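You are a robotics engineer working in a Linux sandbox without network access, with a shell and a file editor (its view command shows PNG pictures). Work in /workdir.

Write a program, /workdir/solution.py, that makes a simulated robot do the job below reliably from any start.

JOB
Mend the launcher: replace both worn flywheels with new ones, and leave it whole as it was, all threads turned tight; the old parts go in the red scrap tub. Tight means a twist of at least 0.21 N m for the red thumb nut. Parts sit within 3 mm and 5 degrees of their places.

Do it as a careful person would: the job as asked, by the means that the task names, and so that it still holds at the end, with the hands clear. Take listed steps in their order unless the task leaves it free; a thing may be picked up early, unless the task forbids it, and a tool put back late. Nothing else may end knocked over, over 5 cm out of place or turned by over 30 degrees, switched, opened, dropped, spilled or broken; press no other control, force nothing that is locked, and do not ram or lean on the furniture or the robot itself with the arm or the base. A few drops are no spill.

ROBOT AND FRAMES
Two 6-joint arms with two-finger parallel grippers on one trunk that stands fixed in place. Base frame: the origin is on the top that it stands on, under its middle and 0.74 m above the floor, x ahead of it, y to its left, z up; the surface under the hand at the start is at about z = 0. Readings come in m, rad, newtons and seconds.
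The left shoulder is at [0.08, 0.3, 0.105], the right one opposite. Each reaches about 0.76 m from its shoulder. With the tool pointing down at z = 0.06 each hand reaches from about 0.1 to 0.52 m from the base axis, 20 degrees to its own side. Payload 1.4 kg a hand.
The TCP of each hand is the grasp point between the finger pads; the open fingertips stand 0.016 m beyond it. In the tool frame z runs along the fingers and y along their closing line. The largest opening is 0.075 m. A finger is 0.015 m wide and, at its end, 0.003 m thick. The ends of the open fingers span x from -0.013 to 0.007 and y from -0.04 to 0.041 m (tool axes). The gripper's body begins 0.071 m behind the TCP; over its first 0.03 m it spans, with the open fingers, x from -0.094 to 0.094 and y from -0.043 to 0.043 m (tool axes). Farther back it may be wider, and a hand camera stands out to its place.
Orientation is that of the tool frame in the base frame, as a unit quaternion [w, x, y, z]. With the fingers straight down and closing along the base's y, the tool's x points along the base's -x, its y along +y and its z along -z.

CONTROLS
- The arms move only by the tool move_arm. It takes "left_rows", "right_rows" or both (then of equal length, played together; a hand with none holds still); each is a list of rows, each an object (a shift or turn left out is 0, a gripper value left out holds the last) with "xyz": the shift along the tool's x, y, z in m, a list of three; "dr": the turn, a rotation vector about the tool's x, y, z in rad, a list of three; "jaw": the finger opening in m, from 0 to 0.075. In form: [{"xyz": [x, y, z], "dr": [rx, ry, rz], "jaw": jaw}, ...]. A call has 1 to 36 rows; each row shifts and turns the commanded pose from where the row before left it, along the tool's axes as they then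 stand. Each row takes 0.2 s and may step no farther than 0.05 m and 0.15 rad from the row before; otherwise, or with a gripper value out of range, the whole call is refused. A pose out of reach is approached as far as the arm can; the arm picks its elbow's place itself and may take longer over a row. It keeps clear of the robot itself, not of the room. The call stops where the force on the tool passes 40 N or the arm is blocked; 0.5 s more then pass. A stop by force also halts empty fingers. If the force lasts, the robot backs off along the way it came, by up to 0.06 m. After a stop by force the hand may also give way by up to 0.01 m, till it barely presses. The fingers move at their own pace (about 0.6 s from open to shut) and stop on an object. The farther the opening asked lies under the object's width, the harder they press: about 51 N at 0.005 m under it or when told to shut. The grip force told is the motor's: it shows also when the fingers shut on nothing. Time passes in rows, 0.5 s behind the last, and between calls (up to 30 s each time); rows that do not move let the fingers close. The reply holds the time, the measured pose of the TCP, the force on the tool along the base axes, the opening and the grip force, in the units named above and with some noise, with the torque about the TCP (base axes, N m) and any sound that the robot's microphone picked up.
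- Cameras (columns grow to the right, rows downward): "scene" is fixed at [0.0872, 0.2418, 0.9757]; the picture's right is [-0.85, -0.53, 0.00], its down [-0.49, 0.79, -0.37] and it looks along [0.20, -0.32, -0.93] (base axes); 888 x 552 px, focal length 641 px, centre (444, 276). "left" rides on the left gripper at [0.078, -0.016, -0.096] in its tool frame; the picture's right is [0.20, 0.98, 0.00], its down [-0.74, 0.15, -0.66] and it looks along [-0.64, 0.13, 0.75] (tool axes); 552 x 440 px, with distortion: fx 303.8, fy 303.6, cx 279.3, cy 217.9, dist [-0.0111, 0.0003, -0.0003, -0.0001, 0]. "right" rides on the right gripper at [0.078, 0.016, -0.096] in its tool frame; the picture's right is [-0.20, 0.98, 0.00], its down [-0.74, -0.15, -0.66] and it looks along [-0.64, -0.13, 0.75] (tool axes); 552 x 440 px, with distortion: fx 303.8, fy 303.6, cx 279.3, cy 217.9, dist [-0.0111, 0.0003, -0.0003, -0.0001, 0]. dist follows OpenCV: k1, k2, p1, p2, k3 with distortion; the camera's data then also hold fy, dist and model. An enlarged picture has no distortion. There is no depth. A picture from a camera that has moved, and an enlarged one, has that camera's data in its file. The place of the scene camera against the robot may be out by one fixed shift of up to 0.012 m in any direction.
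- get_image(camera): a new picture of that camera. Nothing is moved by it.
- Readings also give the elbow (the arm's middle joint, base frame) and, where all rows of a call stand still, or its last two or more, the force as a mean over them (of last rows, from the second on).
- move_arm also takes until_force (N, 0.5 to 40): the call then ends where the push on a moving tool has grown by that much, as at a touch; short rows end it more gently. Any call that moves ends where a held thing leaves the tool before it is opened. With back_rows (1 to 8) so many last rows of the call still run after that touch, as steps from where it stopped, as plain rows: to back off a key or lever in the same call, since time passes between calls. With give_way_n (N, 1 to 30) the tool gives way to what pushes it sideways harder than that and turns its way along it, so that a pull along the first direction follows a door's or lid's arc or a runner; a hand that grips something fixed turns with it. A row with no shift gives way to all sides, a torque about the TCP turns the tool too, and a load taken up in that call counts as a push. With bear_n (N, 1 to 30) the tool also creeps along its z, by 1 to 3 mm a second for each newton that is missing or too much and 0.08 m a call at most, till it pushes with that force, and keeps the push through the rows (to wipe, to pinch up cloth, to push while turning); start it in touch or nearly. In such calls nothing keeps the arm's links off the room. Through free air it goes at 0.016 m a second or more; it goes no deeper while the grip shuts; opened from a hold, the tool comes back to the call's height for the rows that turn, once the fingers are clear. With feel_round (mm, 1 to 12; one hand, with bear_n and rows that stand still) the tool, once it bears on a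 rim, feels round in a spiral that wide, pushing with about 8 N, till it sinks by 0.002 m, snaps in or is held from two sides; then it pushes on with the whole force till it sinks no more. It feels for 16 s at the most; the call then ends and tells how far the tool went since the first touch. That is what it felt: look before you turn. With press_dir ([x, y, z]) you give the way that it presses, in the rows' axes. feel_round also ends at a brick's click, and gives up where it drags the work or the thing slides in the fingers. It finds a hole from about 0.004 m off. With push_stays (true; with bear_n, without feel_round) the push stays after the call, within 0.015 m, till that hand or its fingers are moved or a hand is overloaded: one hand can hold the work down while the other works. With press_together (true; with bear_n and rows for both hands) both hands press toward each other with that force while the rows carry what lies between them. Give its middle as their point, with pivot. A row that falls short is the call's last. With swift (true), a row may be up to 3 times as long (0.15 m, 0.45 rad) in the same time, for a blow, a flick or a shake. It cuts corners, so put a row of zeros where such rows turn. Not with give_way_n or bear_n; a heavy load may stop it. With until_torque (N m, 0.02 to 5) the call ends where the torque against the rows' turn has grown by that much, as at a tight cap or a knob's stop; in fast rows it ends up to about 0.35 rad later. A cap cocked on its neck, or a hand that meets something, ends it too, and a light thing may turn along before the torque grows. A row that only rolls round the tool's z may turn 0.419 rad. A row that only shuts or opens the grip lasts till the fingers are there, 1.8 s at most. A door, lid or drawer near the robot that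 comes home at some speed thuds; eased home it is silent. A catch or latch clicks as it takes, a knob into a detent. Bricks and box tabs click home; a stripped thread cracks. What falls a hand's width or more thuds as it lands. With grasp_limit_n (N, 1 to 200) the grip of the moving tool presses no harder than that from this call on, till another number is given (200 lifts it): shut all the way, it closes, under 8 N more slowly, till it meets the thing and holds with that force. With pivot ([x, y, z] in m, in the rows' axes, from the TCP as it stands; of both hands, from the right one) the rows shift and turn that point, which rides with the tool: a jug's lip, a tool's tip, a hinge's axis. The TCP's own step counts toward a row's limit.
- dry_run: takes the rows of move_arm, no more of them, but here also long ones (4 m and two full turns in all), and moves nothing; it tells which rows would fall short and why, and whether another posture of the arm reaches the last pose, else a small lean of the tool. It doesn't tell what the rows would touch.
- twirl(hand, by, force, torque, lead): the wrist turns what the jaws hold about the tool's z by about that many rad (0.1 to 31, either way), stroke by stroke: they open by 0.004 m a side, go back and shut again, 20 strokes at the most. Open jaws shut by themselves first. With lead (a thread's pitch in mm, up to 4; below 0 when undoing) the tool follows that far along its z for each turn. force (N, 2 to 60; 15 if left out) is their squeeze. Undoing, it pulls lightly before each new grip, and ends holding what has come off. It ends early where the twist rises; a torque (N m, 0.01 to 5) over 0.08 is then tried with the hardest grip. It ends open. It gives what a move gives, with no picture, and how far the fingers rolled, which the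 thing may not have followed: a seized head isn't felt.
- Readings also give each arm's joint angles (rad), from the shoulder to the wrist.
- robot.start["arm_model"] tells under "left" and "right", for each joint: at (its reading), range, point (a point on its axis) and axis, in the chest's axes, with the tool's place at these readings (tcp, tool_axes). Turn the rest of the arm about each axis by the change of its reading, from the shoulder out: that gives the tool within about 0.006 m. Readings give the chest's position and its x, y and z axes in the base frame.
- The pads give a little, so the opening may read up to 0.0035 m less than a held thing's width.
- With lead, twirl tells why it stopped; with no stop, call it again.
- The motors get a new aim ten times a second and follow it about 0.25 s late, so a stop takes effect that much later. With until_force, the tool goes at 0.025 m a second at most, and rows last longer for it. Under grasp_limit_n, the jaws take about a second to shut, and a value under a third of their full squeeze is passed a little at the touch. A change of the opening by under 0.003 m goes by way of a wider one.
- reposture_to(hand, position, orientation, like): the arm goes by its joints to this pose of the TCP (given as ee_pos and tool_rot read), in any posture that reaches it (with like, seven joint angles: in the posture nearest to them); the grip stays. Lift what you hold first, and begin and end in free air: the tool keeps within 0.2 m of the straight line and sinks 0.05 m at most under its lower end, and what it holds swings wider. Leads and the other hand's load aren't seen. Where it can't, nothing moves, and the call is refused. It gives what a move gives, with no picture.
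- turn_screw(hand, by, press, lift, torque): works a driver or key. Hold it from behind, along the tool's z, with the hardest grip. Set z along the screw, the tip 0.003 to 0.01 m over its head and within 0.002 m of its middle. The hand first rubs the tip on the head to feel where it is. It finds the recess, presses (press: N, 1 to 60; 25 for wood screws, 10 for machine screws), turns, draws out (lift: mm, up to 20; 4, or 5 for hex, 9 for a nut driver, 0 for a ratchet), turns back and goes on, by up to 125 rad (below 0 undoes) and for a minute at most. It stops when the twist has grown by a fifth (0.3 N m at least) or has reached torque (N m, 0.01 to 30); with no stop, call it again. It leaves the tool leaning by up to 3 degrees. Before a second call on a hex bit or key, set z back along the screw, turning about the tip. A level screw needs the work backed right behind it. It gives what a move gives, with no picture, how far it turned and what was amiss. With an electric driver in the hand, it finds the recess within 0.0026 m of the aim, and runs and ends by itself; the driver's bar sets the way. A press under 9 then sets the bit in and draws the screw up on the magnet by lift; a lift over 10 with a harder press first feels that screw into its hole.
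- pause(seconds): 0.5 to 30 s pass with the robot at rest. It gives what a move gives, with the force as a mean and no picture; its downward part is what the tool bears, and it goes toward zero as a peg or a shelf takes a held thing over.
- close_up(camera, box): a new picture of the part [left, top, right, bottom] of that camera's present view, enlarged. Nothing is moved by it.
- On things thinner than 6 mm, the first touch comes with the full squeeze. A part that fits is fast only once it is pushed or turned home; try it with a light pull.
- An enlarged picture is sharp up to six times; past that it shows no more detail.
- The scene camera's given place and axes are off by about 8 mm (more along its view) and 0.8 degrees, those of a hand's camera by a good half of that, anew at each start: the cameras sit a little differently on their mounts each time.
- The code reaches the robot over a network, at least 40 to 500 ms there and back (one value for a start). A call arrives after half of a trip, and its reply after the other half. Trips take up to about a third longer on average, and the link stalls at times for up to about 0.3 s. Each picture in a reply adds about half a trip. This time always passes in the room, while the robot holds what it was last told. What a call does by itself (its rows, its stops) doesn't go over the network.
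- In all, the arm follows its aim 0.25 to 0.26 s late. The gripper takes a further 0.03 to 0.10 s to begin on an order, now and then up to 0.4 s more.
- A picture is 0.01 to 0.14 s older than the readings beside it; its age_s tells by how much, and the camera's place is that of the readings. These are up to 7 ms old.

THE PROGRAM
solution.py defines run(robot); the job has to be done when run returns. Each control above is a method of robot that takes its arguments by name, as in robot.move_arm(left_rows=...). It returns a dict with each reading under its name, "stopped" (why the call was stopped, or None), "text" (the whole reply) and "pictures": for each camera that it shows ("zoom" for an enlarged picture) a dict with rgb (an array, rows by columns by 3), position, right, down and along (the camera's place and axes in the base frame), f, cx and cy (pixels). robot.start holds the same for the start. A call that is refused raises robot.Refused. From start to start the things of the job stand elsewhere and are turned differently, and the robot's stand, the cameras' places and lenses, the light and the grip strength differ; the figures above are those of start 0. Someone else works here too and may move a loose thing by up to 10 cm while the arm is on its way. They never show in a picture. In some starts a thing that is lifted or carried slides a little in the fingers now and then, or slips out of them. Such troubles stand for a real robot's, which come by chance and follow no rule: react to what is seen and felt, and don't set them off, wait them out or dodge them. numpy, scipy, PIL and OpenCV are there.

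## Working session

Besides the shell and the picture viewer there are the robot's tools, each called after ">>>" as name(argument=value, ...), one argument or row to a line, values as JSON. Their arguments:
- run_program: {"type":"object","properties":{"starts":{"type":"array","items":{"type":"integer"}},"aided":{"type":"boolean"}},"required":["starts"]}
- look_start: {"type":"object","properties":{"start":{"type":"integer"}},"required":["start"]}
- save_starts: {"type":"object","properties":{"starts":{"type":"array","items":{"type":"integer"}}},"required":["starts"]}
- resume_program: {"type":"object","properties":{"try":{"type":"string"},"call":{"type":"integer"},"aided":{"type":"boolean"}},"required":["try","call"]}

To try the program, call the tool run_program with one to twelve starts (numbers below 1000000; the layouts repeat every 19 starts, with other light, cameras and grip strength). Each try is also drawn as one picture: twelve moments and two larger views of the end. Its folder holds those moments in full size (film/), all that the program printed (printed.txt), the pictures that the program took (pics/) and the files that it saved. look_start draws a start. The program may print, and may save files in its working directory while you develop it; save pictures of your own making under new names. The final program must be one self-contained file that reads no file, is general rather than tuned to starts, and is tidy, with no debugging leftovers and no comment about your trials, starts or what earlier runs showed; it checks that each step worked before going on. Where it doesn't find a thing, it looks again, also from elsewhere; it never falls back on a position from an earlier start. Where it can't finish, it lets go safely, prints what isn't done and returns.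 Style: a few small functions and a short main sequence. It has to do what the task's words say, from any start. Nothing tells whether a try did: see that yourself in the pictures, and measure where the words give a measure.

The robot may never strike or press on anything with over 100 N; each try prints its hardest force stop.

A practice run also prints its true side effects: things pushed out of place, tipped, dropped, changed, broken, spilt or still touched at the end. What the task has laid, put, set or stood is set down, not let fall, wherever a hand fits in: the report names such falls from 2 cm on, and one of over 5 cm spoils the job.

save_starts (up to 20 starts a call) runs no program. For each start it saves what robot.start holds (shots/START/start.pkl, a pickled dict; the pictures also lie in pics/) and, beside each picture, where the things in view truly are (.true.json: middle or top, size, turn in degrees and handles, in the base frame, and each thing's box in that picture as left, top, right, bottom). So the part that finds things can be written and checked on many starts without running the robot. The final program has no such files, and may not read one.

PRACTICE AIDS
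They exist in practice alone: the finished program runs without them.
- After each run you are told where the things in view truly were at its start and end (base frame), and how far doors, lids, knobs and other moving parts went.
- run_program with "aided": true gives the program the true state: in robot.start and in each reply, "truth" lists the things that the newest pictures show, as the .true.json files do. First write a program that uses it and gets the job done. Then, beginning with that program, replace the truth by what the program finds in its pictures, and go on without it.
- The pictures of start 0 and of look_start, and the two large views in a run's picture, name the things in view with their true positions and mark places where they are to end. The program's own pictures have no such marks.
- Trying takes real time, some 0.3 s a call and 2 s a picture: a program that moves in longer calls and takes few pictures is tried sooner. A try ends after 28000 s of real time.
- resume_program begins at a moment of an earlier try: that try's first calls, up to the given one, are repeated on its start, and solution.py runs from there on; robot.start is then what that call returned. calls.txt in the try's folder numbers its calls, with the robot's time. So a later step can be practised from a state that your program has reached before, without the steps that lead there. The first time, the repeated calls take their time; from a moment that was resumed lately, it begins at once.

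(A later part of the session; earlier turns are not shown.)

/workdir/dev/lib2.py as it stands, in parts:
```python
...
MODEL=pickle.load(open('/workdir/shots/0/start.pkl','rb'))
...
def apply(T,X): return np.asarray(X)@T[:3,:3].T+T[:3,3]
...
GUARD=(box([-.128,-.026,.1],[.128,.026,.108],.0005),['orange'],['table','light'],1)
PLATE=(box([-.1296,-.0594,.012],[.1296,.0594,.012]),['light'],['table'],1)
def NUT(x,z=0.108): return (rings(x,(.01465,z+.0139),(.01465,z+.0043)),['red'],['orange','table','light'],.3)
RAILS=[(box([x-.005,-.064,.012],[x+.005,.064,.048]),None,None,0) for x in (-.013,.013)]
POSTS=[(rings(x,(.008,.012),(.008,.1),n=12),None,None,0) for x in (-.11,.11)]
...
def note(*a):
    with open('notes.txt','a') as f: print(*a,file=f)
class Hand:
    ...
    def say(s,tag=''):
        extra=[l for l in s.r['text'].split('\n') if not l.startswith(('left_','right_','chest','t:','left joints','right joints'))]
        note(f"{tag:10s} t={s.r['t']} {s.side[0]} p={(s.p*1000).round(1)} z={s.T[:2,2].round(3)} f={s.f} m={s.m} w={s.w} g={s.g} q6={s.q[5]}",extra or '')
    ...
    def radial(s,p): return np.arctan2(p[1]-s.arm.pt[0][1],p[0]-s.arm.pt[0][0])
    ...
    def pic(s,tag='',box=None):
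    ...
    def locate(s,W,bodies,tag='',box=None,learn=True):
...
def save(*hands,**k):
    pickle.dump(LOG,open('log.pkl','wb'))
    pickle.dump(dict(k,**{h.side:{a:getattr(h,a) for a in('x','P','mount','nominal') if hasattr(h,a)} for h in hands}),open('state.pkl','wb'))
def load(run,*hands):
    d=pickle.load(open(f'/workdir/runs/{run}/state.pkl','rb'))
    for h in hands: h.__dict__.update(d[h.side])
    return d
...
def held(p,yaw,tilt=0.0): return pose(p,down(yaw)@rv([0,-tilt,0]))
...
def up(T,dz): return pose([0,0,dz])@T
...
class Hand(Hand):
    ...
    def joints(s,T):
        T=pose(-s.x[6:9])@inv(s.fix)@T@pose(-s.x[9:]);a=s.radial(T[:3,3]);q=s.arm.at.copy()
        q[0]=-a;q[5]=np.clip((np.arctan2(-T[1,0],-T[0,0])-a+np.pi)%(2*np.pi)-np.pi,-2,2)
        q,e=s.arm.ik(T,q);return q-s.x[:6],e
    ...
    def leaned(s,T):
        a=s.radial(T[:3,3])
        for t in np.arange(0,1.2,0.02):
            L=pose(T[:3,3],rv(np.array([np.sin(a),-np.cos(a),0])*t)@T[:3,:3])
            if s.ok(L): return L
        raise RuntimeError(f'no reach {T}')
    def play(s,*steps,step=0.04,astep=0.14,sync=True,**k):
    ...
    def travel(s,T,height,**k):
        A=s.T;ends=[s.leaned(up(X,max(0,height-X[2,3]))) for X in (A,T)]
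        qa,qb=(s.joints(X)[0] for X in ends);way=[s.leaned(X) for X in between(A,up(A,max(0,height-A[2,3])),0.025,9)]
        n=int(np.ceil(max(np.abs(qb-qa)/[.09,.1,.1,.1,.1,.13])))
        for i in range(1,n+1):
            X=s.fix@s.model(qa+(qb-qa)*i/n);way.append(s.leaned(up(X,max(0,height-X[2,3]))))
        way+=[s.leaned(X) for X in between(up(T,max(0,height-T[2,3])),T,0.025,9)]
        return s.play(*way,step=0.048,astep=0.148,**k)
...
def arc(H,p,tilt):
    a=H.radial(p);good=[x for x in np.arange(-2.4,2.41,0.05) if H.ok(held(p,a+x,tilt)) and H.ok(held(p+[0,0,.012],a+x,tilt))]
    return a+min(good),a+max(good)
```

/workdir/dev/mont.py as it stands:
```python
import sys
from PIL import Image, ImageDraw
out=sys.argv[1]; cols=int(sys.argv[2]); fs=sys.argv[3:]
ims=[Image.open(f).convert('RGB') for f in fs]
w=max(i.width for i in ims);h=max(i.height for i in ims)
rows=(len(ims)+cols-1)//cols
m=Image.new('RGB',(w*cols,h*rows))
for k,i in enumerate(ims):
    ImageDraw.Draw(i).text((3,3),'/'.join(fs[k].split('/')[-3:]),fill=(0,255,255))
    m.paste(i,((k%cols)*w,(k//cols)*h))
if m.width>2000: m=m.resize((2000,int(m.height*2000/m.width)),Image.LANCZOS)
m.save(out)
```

```bash
cd /workdir; cat >> dev/lib2.py <<'EOF'
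def tr(H,*names):
    note('        ',*[f"{t['name'][:9]} {t.get('centre')} {t['yaw']} {t.get('tilt')};" for t in H.r['truth'] if any(n in t['name'] for n in names)])
def unscrew(H,n,tilt=0):
    lo,hi=arc(H,n,tilt);z=n[2];note('arc',lo,hi)
    def P(a,z): return held([n[0],n[1],z],a,tilt)
    H.play(P(lo,z));H.play(P(lo,z));done=0
    for k in range(20):
        dz=0.00125*(hi-lo)/6.283
        H.play(0.0,*[P(a,z+dz*(a-lo)/(hi-lo)) for a in np.linspace(lo,hi,11)[1:]],astep=0.44,swift=True,sync=False,grasp_limit_n=25);z+=dz;done+=hi-lo
        H.say('rolled');tr(H,'nut')
        if done>34:
            z0=H.p[2];H.play(P(hi,z+0.008),sync=False);H.say('pull')
            if H.p[2]-z0>0.004: return
        H.play(P(hi,z),0.042,*[P(a,z) for a in np.linspace(hi,lo,11)[1:]],astep=0.44,swift=True,sync=False)
EOF
cat > dev/e8.py <<'EOF'
def run(robot):
    L=Hand(robot,'left');R=Hand(robot,'right');W=load('008_start0',L,R)['W']
    try:
        H=L
        H.play(H.leaned(up(H.T,0.02)),step=0.01);H.say('up')
        p=np.array([0.30,0.30,0.019]);T=held(p,0)
        H.travel(up(T,0.02),0.17);H.say('over');H.pic('over');tr(H,'nut')
        H.play(up(T,-0.004),step=0.008);H.say('down');tr(H,'nut')
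        H.play(0.05,up(T,0.04));H.say('left');H.pic('left');tr(H,'nut')
        H.travel(held([0.25,0.36,0.17],0,0.2),0.17)
        H=R;B=[NUT(.11),GUARD]+RAILS+POSTS+[PLATE];n=apply(W,[.11,0,.122]);yaw=H.radial(n)
        H.travel(H.leaned(held(n+[0,0,.05],yaw-0.5)),0.17);H.play(0.05);H.locate(W,B,'a')
        H.play(H.leaned(held(n+[0,0,.035],yaw+0.6)));H.locate(W,B,'b')
        H.play(H.leaned(held(n+[0,0,.025],yaw)));H.locate(W,B,'c')
        H.play(held(n+[0,0,.005],yaw),step=0.01);H.locate(W,B,'d');H.say('at')
        lo,hi=arc(H,n+[0,0,.005],0)
        H.play(*[held(n+[0,0,.005],a) for a in np.linspace(yaw,lo,8)[1:]]);H.locate(W,B,'e')
        unscrew(H,n+[0,0,.005])
        H.play(H.leaned(up(H.T,0.02)),step=0.01);H.say('up')
        p=np.array([0.29,-0.11,0.019]);T=held(p,H.radial(p))
        H.travel(up(T,0.02),0.17);H.say('over');H.pic('over');tr(H,'nut')
        H.play(up(T,-0.004),step=0.008);H.say('down');tr(H,'nut')
        H.play(0.05,up(T,0.04));H.say('left');H.pic('left');tr(H,'nut')
        H.travel(held([0.3,-0.3,0.17],0,0.2),0.17)
        H=L;B=[GUARD]+RAILS+POSTS+[PLATE];g=apply(W,[0,0,.114]);yaw=np.arctan2(W[1,0],W[0,0])
        H.travel(H.leaned(held(g+[0,0,.04],yaw)),0.17);H.play(0.075);H.locate(W,B,'g')
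        H.play(held(g,yaw),step=0.01);H.locate(W,B,'g');H.play(held(g,yaw));H.say('at guard')
        H.play(0.0,grasp_limit_n=40);H.say('grip');H.pic('grip');tr(H,'guard','base')
        for dz in (0.01,0.02,0.03):
            H.play(held(g+[0,0,dz],yaw),step=0.005);H.say('lift');tr(H,'guard','base')
        H.play(H.leaned(held(g+[0,0,.05],yaw)),step=0.01);H.say('lift');H.pic('lift');tr(H,'guard','base')
        T=held([0.2,0.42,0.019],0)
        H.travel(up(T,0.02),0.19);H.say('over');H.pic('over');tr(H,'guard','base')
        H.play(up(T,-0.006),step=0.008);H.say('down');tr(H,'guard')
        H.play(0.075,up(T,0.04));H.say('left');H.pic('left');tr(H,'guard')
        robot.get_image(camera='scene')
        for x,a in ((-.051,0.7),(-.051,-0.7),(.051,0.8),(0,0)):
            p=apply(W,[x,0,.15]);H.travel(H.leaned(held(p,H.radial(p)+a)),0.16);H.locate(W,RAILS+POSTS+[PLATE],'bare',learn=False);H.pic('z',[130,130,430,370])
    finally: save(L,R,W=W)
EOF
cat dev/lib2.py dev/e8.py > solution.py
```

```text
(no output)
```

>>> resume_program(
  try="008_start0",
  call=75,
  aided=true,
)

```text
start 0: the program crashed; ended at 121 s after 10 calls; force stops 0; side effects: none; picture: runs/012_start0/film.png
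truly, at the start (base frame, m): launcher base middle [0.213, 0.09, 0.062], turned -98.0 degrees; wheel guard middle [0.213, 0.09, 0.104], turned -98.0 degrees; new flywheel middle [0.403, -0.105, 0.01], turned -115.0 degrees; new flywheel middle [0.414, 0.004, 0.01], turned -38.0 degrees; red thumb nut middle [0.228, 0.199, 0.115], turned -98.0 degrees; red thumb nut middle [0.198, -0.019, 0.115], turned -98.0 degrees; worn flywheel middle [0.22, 0.14, 0.069], turned -98.0 degrees; worn flywheel middle [0.206, 0.039, 0.069], turned -98.0 degrees; red scrap tub top [0.332, -0.245, 0.004], turned -90.0 degrees; scrap tub middle [0.332, -0.245, 0.018], turned -90.0 degrees; drum gear middle [0.422, -0.405, 0.018], turned -79.0 degrees; double gear middle [0.337, -0.415, 0.01], turned -73.0 degrees; steel axle middle [0.252, -0.42, 0.035], turned -90.0 degrees; double gear middle [0.412, -0.495, 0.01], turned -56.0 degrees; crank pinion middle [0.332, -0.5, 0.028], turned -90.0 degrees; axle block middle [0.252, -0.465, 0.011], turned -90.0 degrees
truly, at the end (base frame, m): launcher base middle [0.215, 0.09, 0.062], turned -99.0 degrees; wheel guard middle [0.215, 0.09, 0.104], turned -99.0 degrees; new flywheel middle [0.403, -0.105, 0.01], turned -115.0 degrees; new flywheel middle [0.414, 0.004, 0.01], turned -38.0 degrees; red thumb nut middle [0.301, 0.297, 0.007], turned -128.0 degrees; red thumb nut middle [0.198, -0.019, 0.115], turned -99.0 degrees; worn flywheel middle [0.222, 0.141, 0.069], turned -99.0 degrees; worn flywheel middle [0.207, 0.04, 0.069], turned -99.0 degrees; red scrap tub top [0.332, -0.245, 0.004], turned -90.0 degrees; scrap tub middle [0.332, -0.245, 0.018], turned -90.0 degrees; steel axle middle [0.252, -0.42, 0.035], turned -90.0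 degrees; launcher leaflet middle [0.63, -0.108, 0.133], turned -89.0 degrees; double gear middle [0.337, -0.415, 0.01], turned -73.0 degrees; steel axle middle [0.252, -0.45, 0.035], turned -90.0 degrees
Traceback (most recent call last):
  File "solution.py", line 349, in run
    H.play(H.leaned(held(n+[0,0,.035],yaw+0.6)));H.locate(W,B,'b')
           ~~~~~~~~^^^^^^^^^^^^^^^^^^^^^^^^^^^^
  File "solution.py", line 295, in leaned
    raise RuntimeError(f'no reach {T}')
RuntimeError: no reach [[ 0.1427 -0.9898  0.      0.1982]
 [-0.9898 -0.1427  0.     -0.0188]
 [ 0.      0.     -1.      0.157 ]
 [ 0.      0.      0.      1.    ]]
```

```bash
cd /workdir; cut -c1-230 runs/012_start0/notes.txt | sed 's/  */ /g'
```

```text
up t=105.6 l p=[229.2 202.1 160.8] z=[ 0.09 -0.049] f=[-0.5 -0.9 -2.1] m=[0.03 0. 0.05] w=0.0294 g=9.4 q6=1.866 
over t=110.6 l p=[302.9 298.8 41.8] z=[ 0.015 -0.005] f=[1.6 0.7 0.9] m=[0.03 0.09 0. ] w=0.0291 g=14.3 q6=0.052 
 red thumb [0.304, 0.297, 0.03] -128.0 1; red thumb [0.198, -0.019, 0.115] -99.0 0;
down t=112.2 l p=[300.5 300.4 19. ] z=[ 0.004 -0.005] f=[ 1.3 -1.4 5.1] m=[ 0.08 -0.08 -0.05] w=0.0291 g=13.7 q6=0.051 
 red thumb [0.301, 0.297, 0.007] -128.0 1; red thumb [0.198, -0.019, 0.115] -99.0 0;
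left t=113.5 l p=[298.1 299.3 50.9] z=[-0.013 -0.002] f=[-3.9 1.6 -0.9] m=[-0.01 -0.01 -0.04] w=0.0498 g=0.1 q6=0.052 
 red thumb [0.301, 0.297, 0.007] -128.0 0; red thumb [0.198, -0.019, 0.115] -99.0 0;
 locate a right e [ 3.4 -14.9 1.8] [2.93 2.01 2.76] 248 302 p [203.5 -31.7 168.2]
```

```bash
cd /workdir; cat > /tmp/t.py <<'EOF'
exec(open('dev/lib2.py').read())
print(MODEL['arm_model']['right'])
for s in (3,7): print(pickle.load(open(f'shots/{s}/start.pkl','rb'))['arm_model']['right'])
EOF
python3 /tmp/t.py
```

```text
{'at': [0.00681, 0.45239, 0.0, 1.28648, 1.42244, 1.56608, 0.00384], 'range': [[-2.58309, 3.01942], [-1.53589, 2.05949], [0.0, 0.0], [0.03491, 3.05433], [-1.53589, 1.53589], [0.03491, 3.10669], [-2.05949, 2.05949]], 'point': [[0.06, -0.3, -0.0409], [0.08, -0.2998, 0.0], [0.08, -0.2998, 0.0], [0.1954, -0.2991, 0.2375], [0.447, -0.2973, 0.2557], [0.485, -0.2971, 0.1809], [0.4448, -0.2972, 0.1464]], 'axis': [[0.0, 0.0, 1.0], [-0.0068, 1.0, 0.0], [0.0, 0.0, 0.0], [-0.0068, 1.0, 0.0], [-0.0068, 1.0, 0.0], [-0.9998, -0.0068, 0.0196], [-0.0197, 0.0045, -0.9998]], 'slides': [False, False, False, False, False, False, False], 'tcp': [0.3982, -0.2968, 0.0163], 'tool_axes': [[-0.9998, -0.003, 0.0197], [-0.0029, 1.0, 0.0046], [-0.0197, 0.0045, -0.9998]]}
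{'at': [0.00541, 0.43947, 0.0, 1.27741, 1.42908, 1.56434, 0.0089], 'range': [[-2.58309, 3.01942], [-1.53589, 2.05949], [0.0, 0.0], [0.03491, 3.05433], [-1.53589, 1.53589], [0.03491, 3.10669], [-2.05949, 2.05949]], 'point': [[0.06, -0.3, -0.0409], [0.08, -0.2999, 0.0], [0.08, -0.2999, 0.0], [0.1923, -0.2993, 0.2389], [0.4434, -0.2979, 0.2626], [0.4826, -0.2977, 0.1885], [0.443, -0.2977, 0.1533]], 'axis': [[0.0, 0.0, 1.0], [-0.0054, 1.0, 0.0], [0.0, 0.0, 0.0], [-0.0054, 1.0, 0.0], [-0.0054, 1.0, 0.0], [-1.0, -0.0054, 0.0044], [-0.0044, 0.0064, -1.0]], 'slides': [False, False, False, False, False, False, False], 'tcp': [0.3984, -0.2967, 0.0225], 'tool_axes': [[-1.0, 0.0035, 0.0044], [0.0036, 1.0, 0.0064], [-0.0044, 0.0064, -1.0]]}
{'at': [0.00698, 0.45187, 0.0, 1.28439, 1.43169, 1.56626, 0.0075], 'range': [[-2.58309, 3.01942], [-1.53589, 2.05949], [0.0, 0.0], [0.03491, 3.05433], [-1.53589, 1.53589], [0.03491, 3.10669], [-2.05949, 2.05949]], 'point': [[0.06, -0.3, -0.0409], [0.08, -0.2998, 0.0], [0.08, -0.2998, 0.0], [0.1953, -0.299, 0.2375], [0.4468, -0.2973, 0.2563], [0.4844, -0.2971, 0.1813], [0.4439, -0.2972, 0.1471]], 'axis': [[0.0, 0.0, 1.0], [-0.0069, 1.0, 0.0], [0.0, 0.0, 0.0], [-0.0069, 1.0, 0.0], [-0.0069, 1.0, 0.0], [-0.9996, -0.0069, 0.0264], [-0.0264, 0.0044, -0.9996]], 'slides': [False, False, False, False, False, False, False], 'tcp': [0.3965, -0.2966, 0.0173], 'tool_axes': [[-0.9997, 0.0006, 0.0264], [0.0007, 1.0, 0.0044], [-0.0264, 0.0044, -0.9996]]}
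```

```bash
cd /workdir; python3 - <<'EOF'
s=open('dev/lib2.py').read()
s=s.replace("q[0]=-a;q[5]=np.clip(","q[0]=a*np.sign(s.arm.ax[0,2]);q[5]=np.sign(s.arm.ax[5,2])*np.clip(")
open('dev/lib2.py','w').write(s)
EOF
cat dev/lib2.py dev/e8.py > solution.py
```

```text
(no output)
```

>>> resume_program(
  try="008_start0",
  call=75,
  aided=true,
)

```text
start 0: the program ran to its end; ended at 257 s after 80 calls; force stops 0; side effects: none; picture: runs/013_start0/film.png
truly, at the start (base frame, m): launcher base middle [0.213, 0.09, 0.062], turned -98.0 degrees; wheel guard middle [0.213, 0.09, 0.104], turned -98.0 degrees; new flywheel middle [0.403, -0.105, 0.01], turned -115.0 degrees; new flywheel middle [0.414, 0.004, 0.01], turned -38.0 degrees; red thumb nut middle [0.228, 0.199, 0.115], turned -98.0 degrees; red thumb nut middle [0.198, -0.019, 0.115], turned -98.0 degrees; worn flywheel middle [0.22, 0.14, 0.069], turned -98.0 degrees; worn flywheel middle [0.206, 0.039, 0.069], turned -98.0 degrees; red scrap tub top [0.332, -0.245, 0.004], turned -90.0 degrees; scrap tub middle [0.332, -0.245, 0.018], turned -90.0 degrees; drum gear middle [0.422, -0.405, 0.018], turned -79.0 degrees; double gear middle [0.337, -0.415, 0.01], turned -73.0 degrees; steel axle middle [0.252, -0.42, 0.035], turned -90.0 degrees; double gear middle [0.412, -0.495, 0.01], turned -56.0 degrees; crank pinion middle [0.332, -0.5, 0.028], turned -90.0 degrees; axle block middle [0.252, -0.465, 0.011], turned -90.0 degrees
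truly, at the end (base frame, m): launcher base middle [0.214, 0.09, 0.062], turned -99.0 degrees; wheel guard middle [0.198, 0.425, 0.004], turned -6.0 degrees; new flywheel middle [0.403, -0.105, 0.01], turned -115.0 degrees; new flywheel middle [0.414, 0.004, 0.01], turned -38.0 degrees; red thumb nut middle [0.301, 0.297, 0.007], turned -128.0 degrees; red thumb nut middle [0.292, -0.104, 0.007], turned -6.0 degrees; worn flywheel middle [0.222, 0.14, 0.069], turned -99.0 degrees; worn flywheel middle [0.206, 0.04, 0.069], turned -99.0 degrees; red scrap tub top [0.332, -0.245, 0.004], turned -90.0 degrees; scrap tub middle [0.332, -0.245, 0.018], turned -90.0 degrees; steel axle middle [0.252, -0.42, 0.035], turned -90.0 degrees; double gear middle [0.337, -0.415, 0.01], turned -73.0 degrees; steel axle middle [0.252, -0.45, 0.035], turned -90.0 degrees; drum gear middle [0.422, -0.405, 0.018], turned -79.0 degrees; steel axle middle [0.252, -0.48, 0.035], turned -90.0 degrees; axle block middle [0.252, -0.465, 0.011], turned -90.0 degrees
```

```bash
cd /workdir; cut -c1-230 runs/013_start0/notes.txt | sed 's/  */ /g' | tail -n +8
```

```text
 locate a right e [ 3.4 -15.1 1.7] [2.97 2.09 2.69] 246 303 p [203.4 -31.5 168.3]
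 locate b right e [ 2.5 -2. 1.7] [-1. -0.17 0.36] 211 275 p [202.8 -22.2 156.2]
 locate c right e [-0.6 1.1 0.6] [ 0.2 0.03 -0.28] 218 251 p [194.6 -16. 149.2]
 locate d right e [-0.7 -0.2 0.6] [-0.13 0.01 -0.01] 195 247 p [199.5 -19.6 125.5]
at t=127.1 r p=[199.5 -19.6 125.5] z=[-0.003 -0.006] f=[1.5 0.8 1.3] m=[-0.04 0.01 0.02] w=0.0501 g=0.1 q6=-0.014 
 locate e right e [-0.8 0.3 -0.2] [ 0.06 -0.05 -0.02] 62 112 p [199.8 -19.2 125.1]
arc -0.9859650758602714 3.214034924139714
rolled t=138.1 r p=[198.6 -17.9 128.2] z=[ 0.006 -0.009] f=[-1.1 -1.2 0.2] m=[ 0.35 -0.12 -0.12] w=0.0283 g=24.8 q6=-1.953 
 red thumb [0.301, 0.297, 0.007] -128.0 0; red thumb [0.198, -0.019, 0.116] 140.0 0;
rolled t=145.0 r p=[199.1 -17.8 129.6] z=[0.01 0.001] f=[0.9 1.5 1.4] m=[ 0.37 -0.12 -0.08] w=0.0286 g=22.9 q6=-1.951 
 red thumb [0.301, 0.297, 0.007] -128.0 0; red thumb [0.198, -0.019, 0.117] 20.0 0;
rolled t=151.7 r p=[198.2 -17.3 130.5] z=[0.02 0.001] f=[0.7 1.7 3.1] m=[ 0.29 0.13 -0.05] w=0.0286 g=23.3 q6=-1.944 
 red thumb [0.301, 0.297, 0.007] -128.0 0; red thumb [0.198, -0.019, 0.117] -101.0 0;
rolled t=158.4 r p=[199.1 -18. 131.1] z=[ 0.01 -0.001] f=[-0.6 -3.1 -1.1] m=[ 0.35 -0.06 -0.07] w=0.0286 g=24.0 q6=-1.951 
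 red thumb [0.301, 0.297, 0.007] -128.0 0; red thumb [0.198, -0.019, 0.118] 138.0 0;
rolled t=165.0 r p=[197.9 -17.8 132. ] z=[ 0.012 -0.001] f=[ 0.3 -3.2 -0.1] m=[ 0.4 -0.01 -0.08] w=0.0286 g=24.3 q6=-1.946 
 red thumb [0.301, 0.297, 0.007] -128.0 0; red thumb [0.198, -0.019, 0.119] 18.0 0;
rolled t=171.7 r p=[198.9 -17.9 132.8] z=[0.012 0.001] f=[ 0.6 -1.4 0.1] m=[ 0.39 -0.05 -0.09] w=0.0286 g=24.6 q6=-1.946 
 red thumb [0.301, 0.297, 0.007] -128.0 0; red thumb [0.198, -0.019, 0.12] -103.0 0;
rolled t=178.4 r p=[197.9 -17.7 133.7] z=[0.016 0.003] f=[1.3 2.8 2.4] m=[ 0.3 0.1 -0.06] w=0.0286 g=24.0 q6=-1.948 
 red thumb [0.301, 0.297, 0.007] -128.0 0; red thumb [0.198, -0.019, 0.121] 137.0 0;
rolled t=185.2 r p=[198. -17.4 135.3] z=[0.018 0.005] f=[1.9 1.2 0.1] m=[ 0.44 0.05 -0.05] w=0.0286 g=24.3 q6=-1.948 
 red thumb [0.301, 0.297, 0.007] -128.0 0; red thumb [0.198, -0.019, 0.122] 17.0 0;
rolled t=191.9 r p=[198. -17.5 135.4] z=[0.018 0.003] f=[1.4 1.4 3.4] m=[ 0.36 0.07 -0.05] w=0.0286 g=23.9 q6=-1.943 
 red thumb [0.301, 0.297, 0.007] -128.0 0; red thumb [0.198, -0.019, 0.122] -103.0 0;
pull t=192.7 r p=[197.6 -18.5 135.6] z=[ 0.014 -0.009] f=[ 0.6 -5.7 -9. ] m=[ 0.29 -0.15 -0.07] w=0.0286 g=23.2 q6=-1.95 
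rolled t=199.4 r p=[197.8 -17.6 136.4] z=[ 0.02 -0.001] f=[1.5 3.6 1.6] m=[ 0. 0.06 -0.01] w=0.0286 g=23.3 q6=-1.955 
 red thumb [0.301, 0.297, 0.007] -128.0 0; red thumb [0.197, -0.019, 0.123] 138.0 1;
pull t=200.3 r p=[197.1 -17.9 140.7] z=[ 0.016 -0.003] f=[ 0.3 -1.6 -1.9] m=[ 0.05 -0.04 -0.01] w=0.0286 g=23.9 q6=-1.957 
up t=201.5 r p=[195.9 -19.8 161.4] z=[ 0.012 -0.003] f=[-1. -2.3 -2.9] m=[ 0.03 -0.09 0.03] w=0.0286 g=23.0 q6=-1.958 
over t=210.3 r p=[ 287. -107.9 42.2] z=[-0.006 0.006] f=[-0.2 0.4 1.7] m=[-0.02 -0.01 0. ] w=0.0286 g=23.5 q6=-0.016 
 red thumb [0.301, 0.297, 0.007] -128.0 0; red thumb [0.289, -0.103, 0.029] -6.0 1;
down t=211.9 r p=[ 289.6 -108.4 20.1] z=[-0.001 0.004] f=[1.6 0.6 5.3] m=[-0.07 0.03 0. ] w=0.0286 g=23.0 q6=-0.014 
 red thumb [0.301, 0.297, 0.007] -128.0 0; red thumb [0.292, -0.104, 0.007] -6.0 1;
left t=213.2 r p=[ 289.6 -110.7 47.6] z=[-0.015 -0.01 ] f=[-0.9 0.3 -2.3] m=[ 0.02 -0.01 -0.04] w=0.0504 g=0.0 q6=-0.017 
 red thumb [0.301, 0.297, 0.007] -128.0 0; red thumb [0.292, -0.104, 0.007] -6.0 0;
 locate g left e [ 1.8 0.4 -0.3] [-0.05 0.27 -0.5 ] 158 212 p [215.9 92.3 156. ]
 locate g left e [-0.2 -0.4 1. ] [-0.17 0.02 -0.29] 140 195 p [213.8 90.3 114.9]
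at guard t=225.3 l p=[214.1 90.4 111.8] z=[-0.002 0.006] f=[-2.7 3.7 -2.9] m=[ 0. 0. -0.03] w=0.075 g=0.1 q6=-0.677 
grip t=227.0 l p=[214.3 90.4 111.7] z=[-0.004 0.005] f=[-0.1 1.4 0.1] m=[-0.02 0. 0.01] w=0.0515 g=39.3 q6=-0.677 
 launcher [0.214, 0.09, 0.062] -99.0 0; wheel gua [0.214, 0.09, 0.104] -99.0 0;
lift t=228.4 l p=[214.5 89.9 120.3] z=[-0.005 0.006] f=[ 0.4 0.8 -2. ] m=[ 0. -0.01 0. ] w=0.0515 g=39.3 q6=-0.677 
 launcher [0.214, 0.09, 0.062] -99.0 0; wheel gua [0.215, 0.089, 0.112] -99.0 0;
lift t=229.7 l p=[215.1 90.4 133.8] z=[-0.002 0.004] f=[-1.5 0.5 -2. ] m=[-0.01 -0.02 0. ] w=0.0515 g=39.1 q6=-0.679 
 launcher [0.214, 0.09, 0.062] -99.0 0; wheel gua [0.214, 0.089, 0.126] -99.0 0;
lift t=230.9 l p=[214.4 89.8 144.6] z=[-0.001 -0.001] f=[-0.1 1.2 -4.4] m=[ 0.01 -0.03 -0.02] w=0.0515 g=39.2 q6=-0.677 
 launcher [0.214, 0.09, 0.062] -99.0 0; wheel gua [0.215, 0.089, 0.137] -99.0 0;
lift t=232.0 l p=[214.3 89.3 163.7] z=[ 0.04 -0.064] f=[-0.9 0.6 -2. ] m=[-0.03 0.04 0.03] w=0.0515 g=39.6 q6=-0.675 
 launcher [0.214, 0.09, 0.062] -99.0 0; wheel gua [0.214, 0.088, 0.156] -99.0 5;
over t=238.2 l p=[200.1 420.5 43.1] z=[0.01 0.001] f=[1.6 1.3 3.5] m=[-0.08 0.38 0. ] w=0.0518 g=40.8 q6=-0.497 
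 launcher [0.214, 0.09, 0.062] -99.0 0; wheel gua [0.202, 0.418, 0.036] 0.0 11;
down t=239.9 l p=[199.4 421.3 37.6] z=[-0.001 0.005] f=[-0.3 0.3 24.3] m=[ 0.2 -0.45 -0.08] w=0.0515 g=39.7 q6=-0.503 
 wheel gua [0.202, 0.419, 0.032] -1.0 13;
left t=241.1 l p=[199.5 418.2 29.9] z=[-0.01 -0.01] f=[-0.2 0.3 -2.1] m=[ 0.03 -0.03 -0.05] w=0.075 g=0.0 q6=-0.489 
 wheel gua [0.198, 0.425, 0.004] -6.0 0;
 locate bare left e [-0.2 0.3 1. ] [ 0.02 0.13 -0.16] 104 129 p [222.2 142.5 153.3]
 locate bare left e [ 0.1 -0.2 0.5] [ 0.06 0.04 -0.29] 65 103 p [222.6 139.1 151. ]
 locate bare left e [-0.4 0.7 1.1] [-0.13 0.16 -0.14] 115 143 p [207.2 41.1 148.4]
 locate bare left e [ 0.6 -0.1 0.7] [-0.01 0.19 0.01] 70 119 p [213.5 88.1 152.6]
```

```bash
cd /workdir; ls runs/013_start0/pics/*.png | tail -16; python3 dev/mont.py /tmp/a.png 3 $(ls runs/013_start0/pics/*.png | grep -v scene | tail -12 | head -6); python3 dev/mont.py /tmp/b.png 3 $(ls runs/013_start0/pics/*.png | grep -v scene | tail -6)
```

```text
runs/013_start0/pics/156_right.png
runs/013_start0/pics/161_left.png
runs/013_start0/pics/163_left.png
runs/013_start0/pics/166_left.png
runs/013_start0/pics/171_left.png
runs/013_start0/pics/174_left.png
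runs/013_start0/pics/177_left.png
runs/013_start0/pics/178_scene.png
runs/013_start0/pics/180_left.png
runs/013_start0/pics/181_zoom.png
runs/013_start0/pics/183_left.png
runs/013_start0/pics/184_zoom.png
runs/013_start0/pics/186_left.png
runs/013_start0/pics/187_zoom.png
runs/013_start0/pics/190_left.png
runs/013_start0/pics/191_zoom.png
```

View /tmp/a.png

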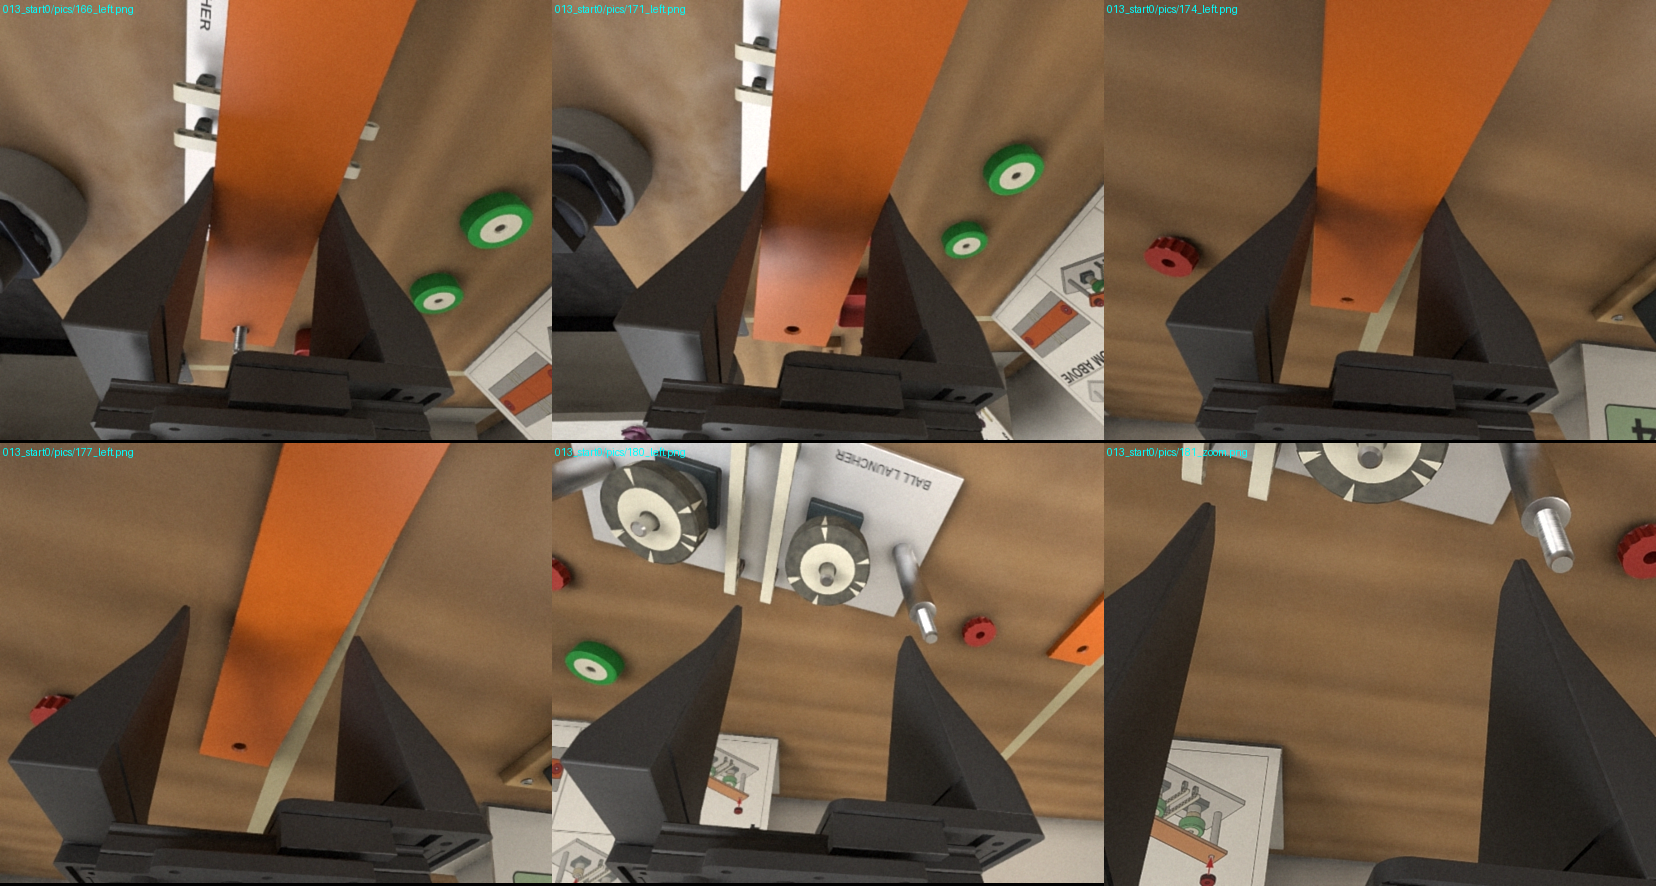

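View /tmp/b.png

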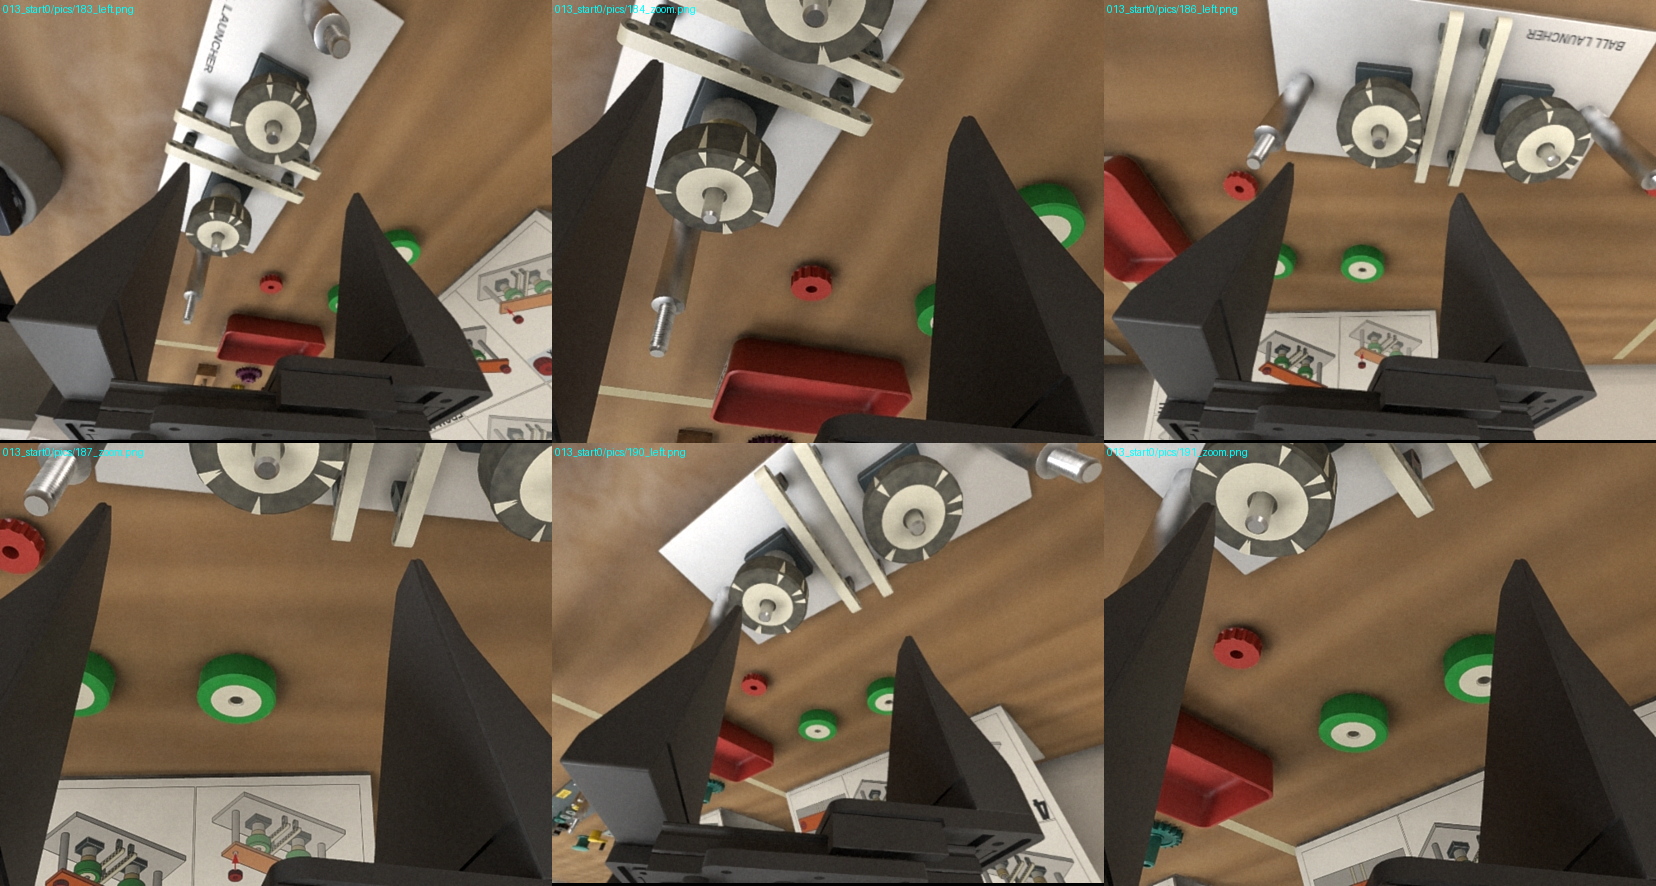

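View /workdir/runs/013_start0/film.png

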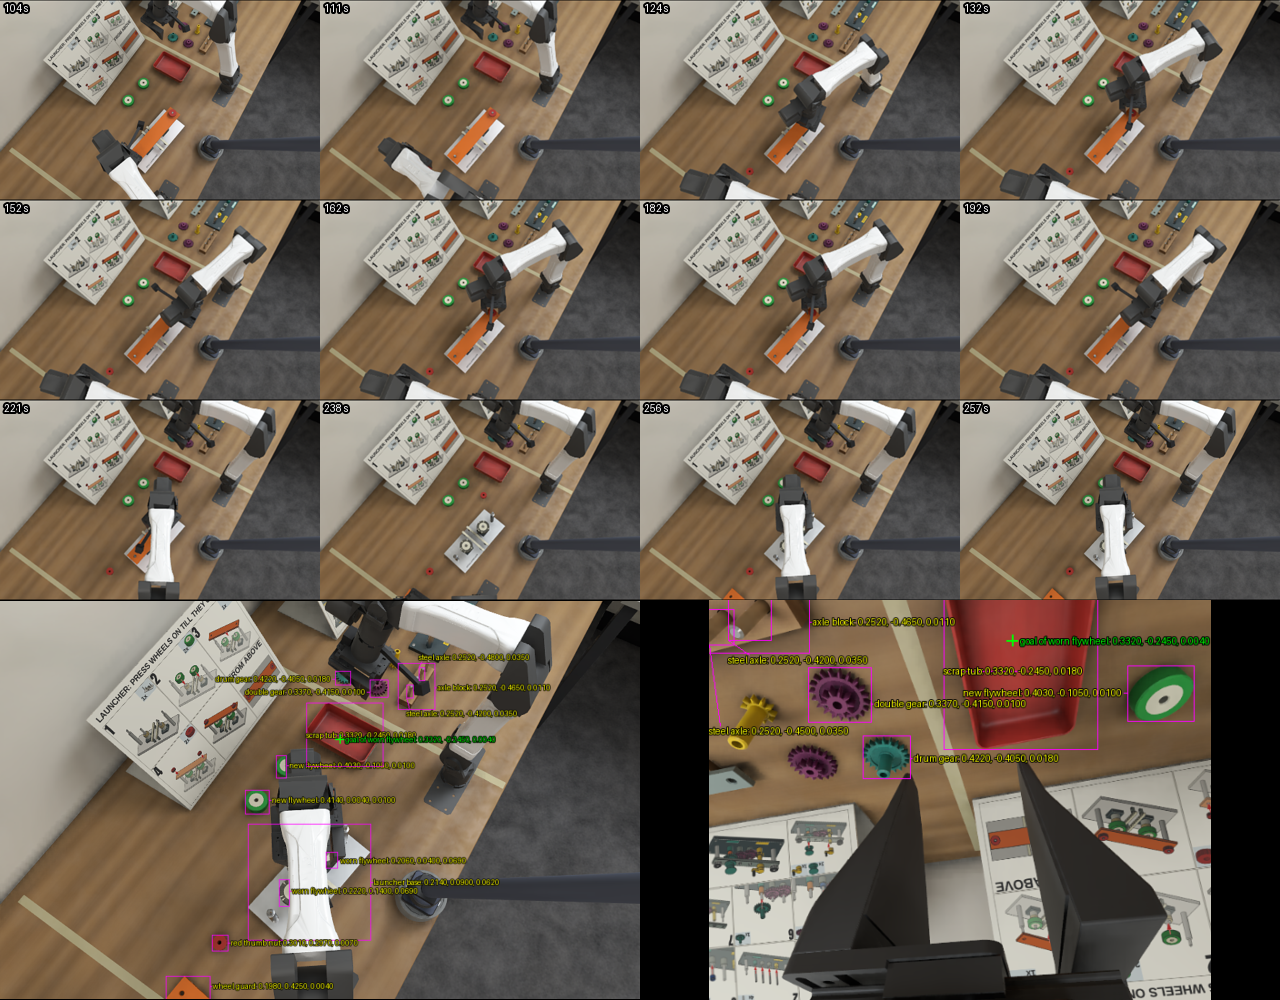

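View /workdir/runs/013_start0/pics/178_scene.png

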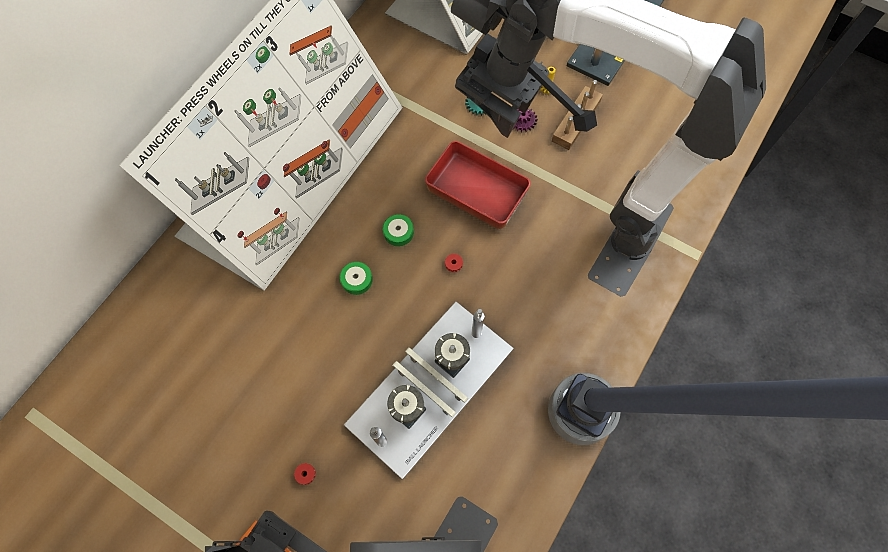

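```bash
cd /workdir; cat > dev/e9.py <<'EOF'
def run(robot):
    L=Hand(robot,'left');R=Hand(robot,'right');W=load('013_start0',L,R)['W']
    try:
        H=L;B=RAILS+POSTS+[PLATE];p=apply(W,[-.051,0,.074]);yaw=np.arctan2(W[1,0],W[0,0])+0.5
        H.travel(held(p+[0,0,.05],yaw),0.14);H.locate(W,B,'a');H.pic('z',[150,30,420,245])
        H.play(held(p+[0,0,.02],yaw),step=0.01);H.locate(W,B,'a');H.pic('z',[150,30,420,245])
        H.play(held(p,yaw),step=0.01);H.say('at')
        H.play(0.0,grasp_limit_n=200,sync=False);H.say('grip');H.pic('grip')
        for dz in np.arange(0.004,0.05,0.004):
            H.play(held(p+[0,0,dz],yaw),sync=False);H.say('pull');tr(H,'worn','base')
            if H.p[2]>p[2]+0.02:break
        H.pic('up')
    finally: save(L,R,W=W)
EOF
cat dev/lib2.py dev/e9.py > solution.py; tail -1 runs/013_start0/calls.txt
```

```text
155 256.5 s close_up
```

>>> resume_program(
  try="013_start0",
  call=155,
  aided=true,
)

```text
start 0: the program ran to its end; ended at 270 s after 17 calls; force stops 1, the hardest at 40 N; side effects: bl worn0 is still touched; picture: runs/014_start0/film.png
truly, at the start (base frame, m): launcher base middle [0.213, 0.09, 0.062], turned -98.0 degrees; wheel guard middle [0.213, 0.09, 0.104], turned -98.0 degrees; new flywheel middle [0.403, -0.105, 0.01], turned -115.0 degrees; new flywheel middle [0.414, 0.004, 0.01], turned -38.0 degrees; red thumb nut middle [0.228, 0.199, 0.115], turned -98.0 degrees; red thumb nut middle [0.198, -0.019, 0.115], turned -98.0 degrees; worn flywheel middle [0.22, 0.14, 0.069], turned -98.0 degrees; worn flywheel middle [0.206, 0.039, 0.069], turned -98.0 degrees; red scrap tub top [0.332, -0.245, 0.004], turned -90.0 degrees; scrap tub middle [0.332, -0.245, 0.018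], turned -90.0 degrees; drum gear middle [0.422, -0.405, 0.018], turned -79.0 degrees; double gear middle [0.337, -0.415, 0.01], turned -73.0 degrees; steel axle middle [0.252, -0.42, 0.035], turned -90.0 degrees; double gear middle [0.412, -0.495, 0.01], turned -56.0 degrees; crank pinion middle [0.332, -0.5, 0.028], turned -90.0 degrees; axle block middle [0.252, -0.465, 0.011], turned -90.0 degrees
truly, at the end (base frame, m): launcher base middle [0.214, 0.09, 0.062], turned -99.0 degrees; wheel guard middle [0.199, 0.425, 0.004], turned -7.0 degrees; new flywheel middle [0.403, -0.105, 0.01], turned -115.0 degrees; new flywheel middle [0.414, 0.004, 0.01], turned -38.0 degrees; red thumb nut middle [0.301, 0.297, 0.007], turned -123.0 degrees; red thumb nut middle [0.291, -0.104, 0.007], turned -6.0 degrees; worn flywheel middle [0.222, 0.14, 0.093], turned -99.0 degrees; worn flywheel middle [0.206, 0.04, 0.069], turned -99.0 degrees; red scrap tub top [0.332, -0.245, 0.004], turned -90.0 degrees; scrap tub middle [0.332, -0.245, 0.018], turned -90.0 degrees; steel axle middle [0.252, -0.42, 0.035], turned -90.0 degrees; double gear middle [0.337, -0.415, 0.01], turned -73.0 degrees; steel axle middle [0.252, -0.45, 0.035], turned -90.0 degrees; drum gear middle [0.422, -0.405, 0.018], turned -79.0 degrees; steel axle middle [0.252, -0.48, 0.035], turned -90.0 degrees; axle block middle [0.252, -0.465, 0.011], turned -90.0 degrees
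```

```bash
cd /workdir; cut -c1-230 runs/014_start0/notes.txt | sed 's/  */ /g'; python3 dev/mont.py /tmp/a.png 3 $(ls runs/014_start0/pics/*.png | grep -v scene | tail -6)
```

```text
 locate a left e [ 0.2 -0.5 1. ] [ 0.04 0.05 -0.31] 71 133 p [221.6 140.4 121.3]
 locate a left e [ 0.1 -0.2 0.7] [-0.03 0.05 -0.24] 67 128 p [223.2 139.6 96.2]
at t=261.8 l p=[223.3 141.8 72.5] z=[ 0.005 -0.001] f=[-2.5 2. -0.7] m=[-0.01 0.02 0.05] w=0.075 g=0.1 q6=-0.375 ['stops so far: 1, the hardest at 40 N']
grip t=263.4 l p=[221.9 141.1 71.9] z=[-0.001 -0.002] f=[ 1.3 -0.6 1.2] m=[-0.04 0.12 0.04] w=0.051 g=51.0 q6=-0.375 ['stops so far: 1, the hardest at 40 N']
pull t=264.4 l p=[221.1 141. 72.2] z=[-0.004 -0. ] f=[-2.3 4.1 -5.3] m=[-0.04 -0.03 -0.02] w=0.051 g=51.4 q6=-0.374 ['stops so far: 1, the hardest at 40 N']
 launcher [0.214, 0.09, 0.062] -99.0 0; worn flyw [0.222, 0.14, 0.069] -99.0 0; worn flyw [0.206, 0.04, 0.069] -99.0 0;
pull t=265.3 l p=[222.1 140.8 76.7] z=[-0.005 0.003] f=[-0.8 0.7 -1. ] m=[-0.02 -0.02 0. ] w=0.051 g=51.1 q6=-0.375 ['heard: pop', 'stops so far: 1, the hardest at 40 N']
 launcher [0.214, 0.09, 0.062] -99.0 0; worn flyw [0.222, 0.14, 0.074] -99.0 0; worn flyw [0.206, 0.04, 0.069] -99.0 0;
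pull t=266.2 l p=[221.5 140.8 80.4] z=[-0.005 0.002] f=[-0.6 0.3 -1.1] m=[-0.06 0.01 0.02] w=0.051 g=51.1 q6=-0.374 ['stops so far: 1, the hardest at 40 N']
 launcher [0.214, 0.09, 0.062] -99.0 0; worn flyw [0.222, 0.14, 0.077] -99.0 0; worn flyw [0.206, 0.04, 0.069] -99.0 0;
pull t=267.0 l p=[221.7 141.1 85. ] z=[-0.005 0.003] f=[-0.7 1.4 -2.4] m=[-0.04 0.02 0.01] w=0.051 g=51.0 q6=-0.375 ['stops so far: 1, the hardest at 40 N']
 launcher [0.214, 0.09, 0.062] -99.0 0; worn flyw [0.222, 0.14, 0.082] -99.0 0; worn flyw [0.206, 0.04, 0.069] -99.0 0;
pull t=267.9 l p=[221.3 141.3 88.3] z=[-0.005 0.002] f=[ 0.4 0.8 -1.6] m=[-0.04 0.01 -0.01] w=0.051 g=51.5 q6=-0.375 ['stops so far: 1, the hardest at 40 N']
 launcher [0.214, 0.09, 0.062] -99.0 0; worn flyw [0.222, 0.14, 0.085] -99.0 0; worn flyw [0.206, 0.04, 0.069] -99.0 0;
pull t=268.7 l p=[221.4 141. 92.8] z=[-0.005 0.002] f=[-0.8 1. -0.9] m=[-0.05 0. -0.04] w=0.051 g=50.9 q6=-0.375 ['stops so far: 1, the hardest at 40 N']
 launcher [0.214, 0.09, 0.062] -99.0 0; worn flyw [0.222, 0.14, 0.09] -99.0 0; worn flyw [0.206, 0.04, 0.069] -99.0 0;
pull t=269.6 l p=[221.4 140.9 96.7] z=[-0.005 0.002] f=[-1.2 1.4 -1.3] m=[-0.01 0. -0.04] w=0.051 g=51.4 q6=-0.375 ['stops so far: 1, the hardest at 40 N']
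 launcher [0.214, 0.09, 0.062] -99.0 0; worn flyw [0.222, 0.14, 0.093] -99.0 0; worn flyw [0.206, 0.04, 0.069] -99.0 0;
```

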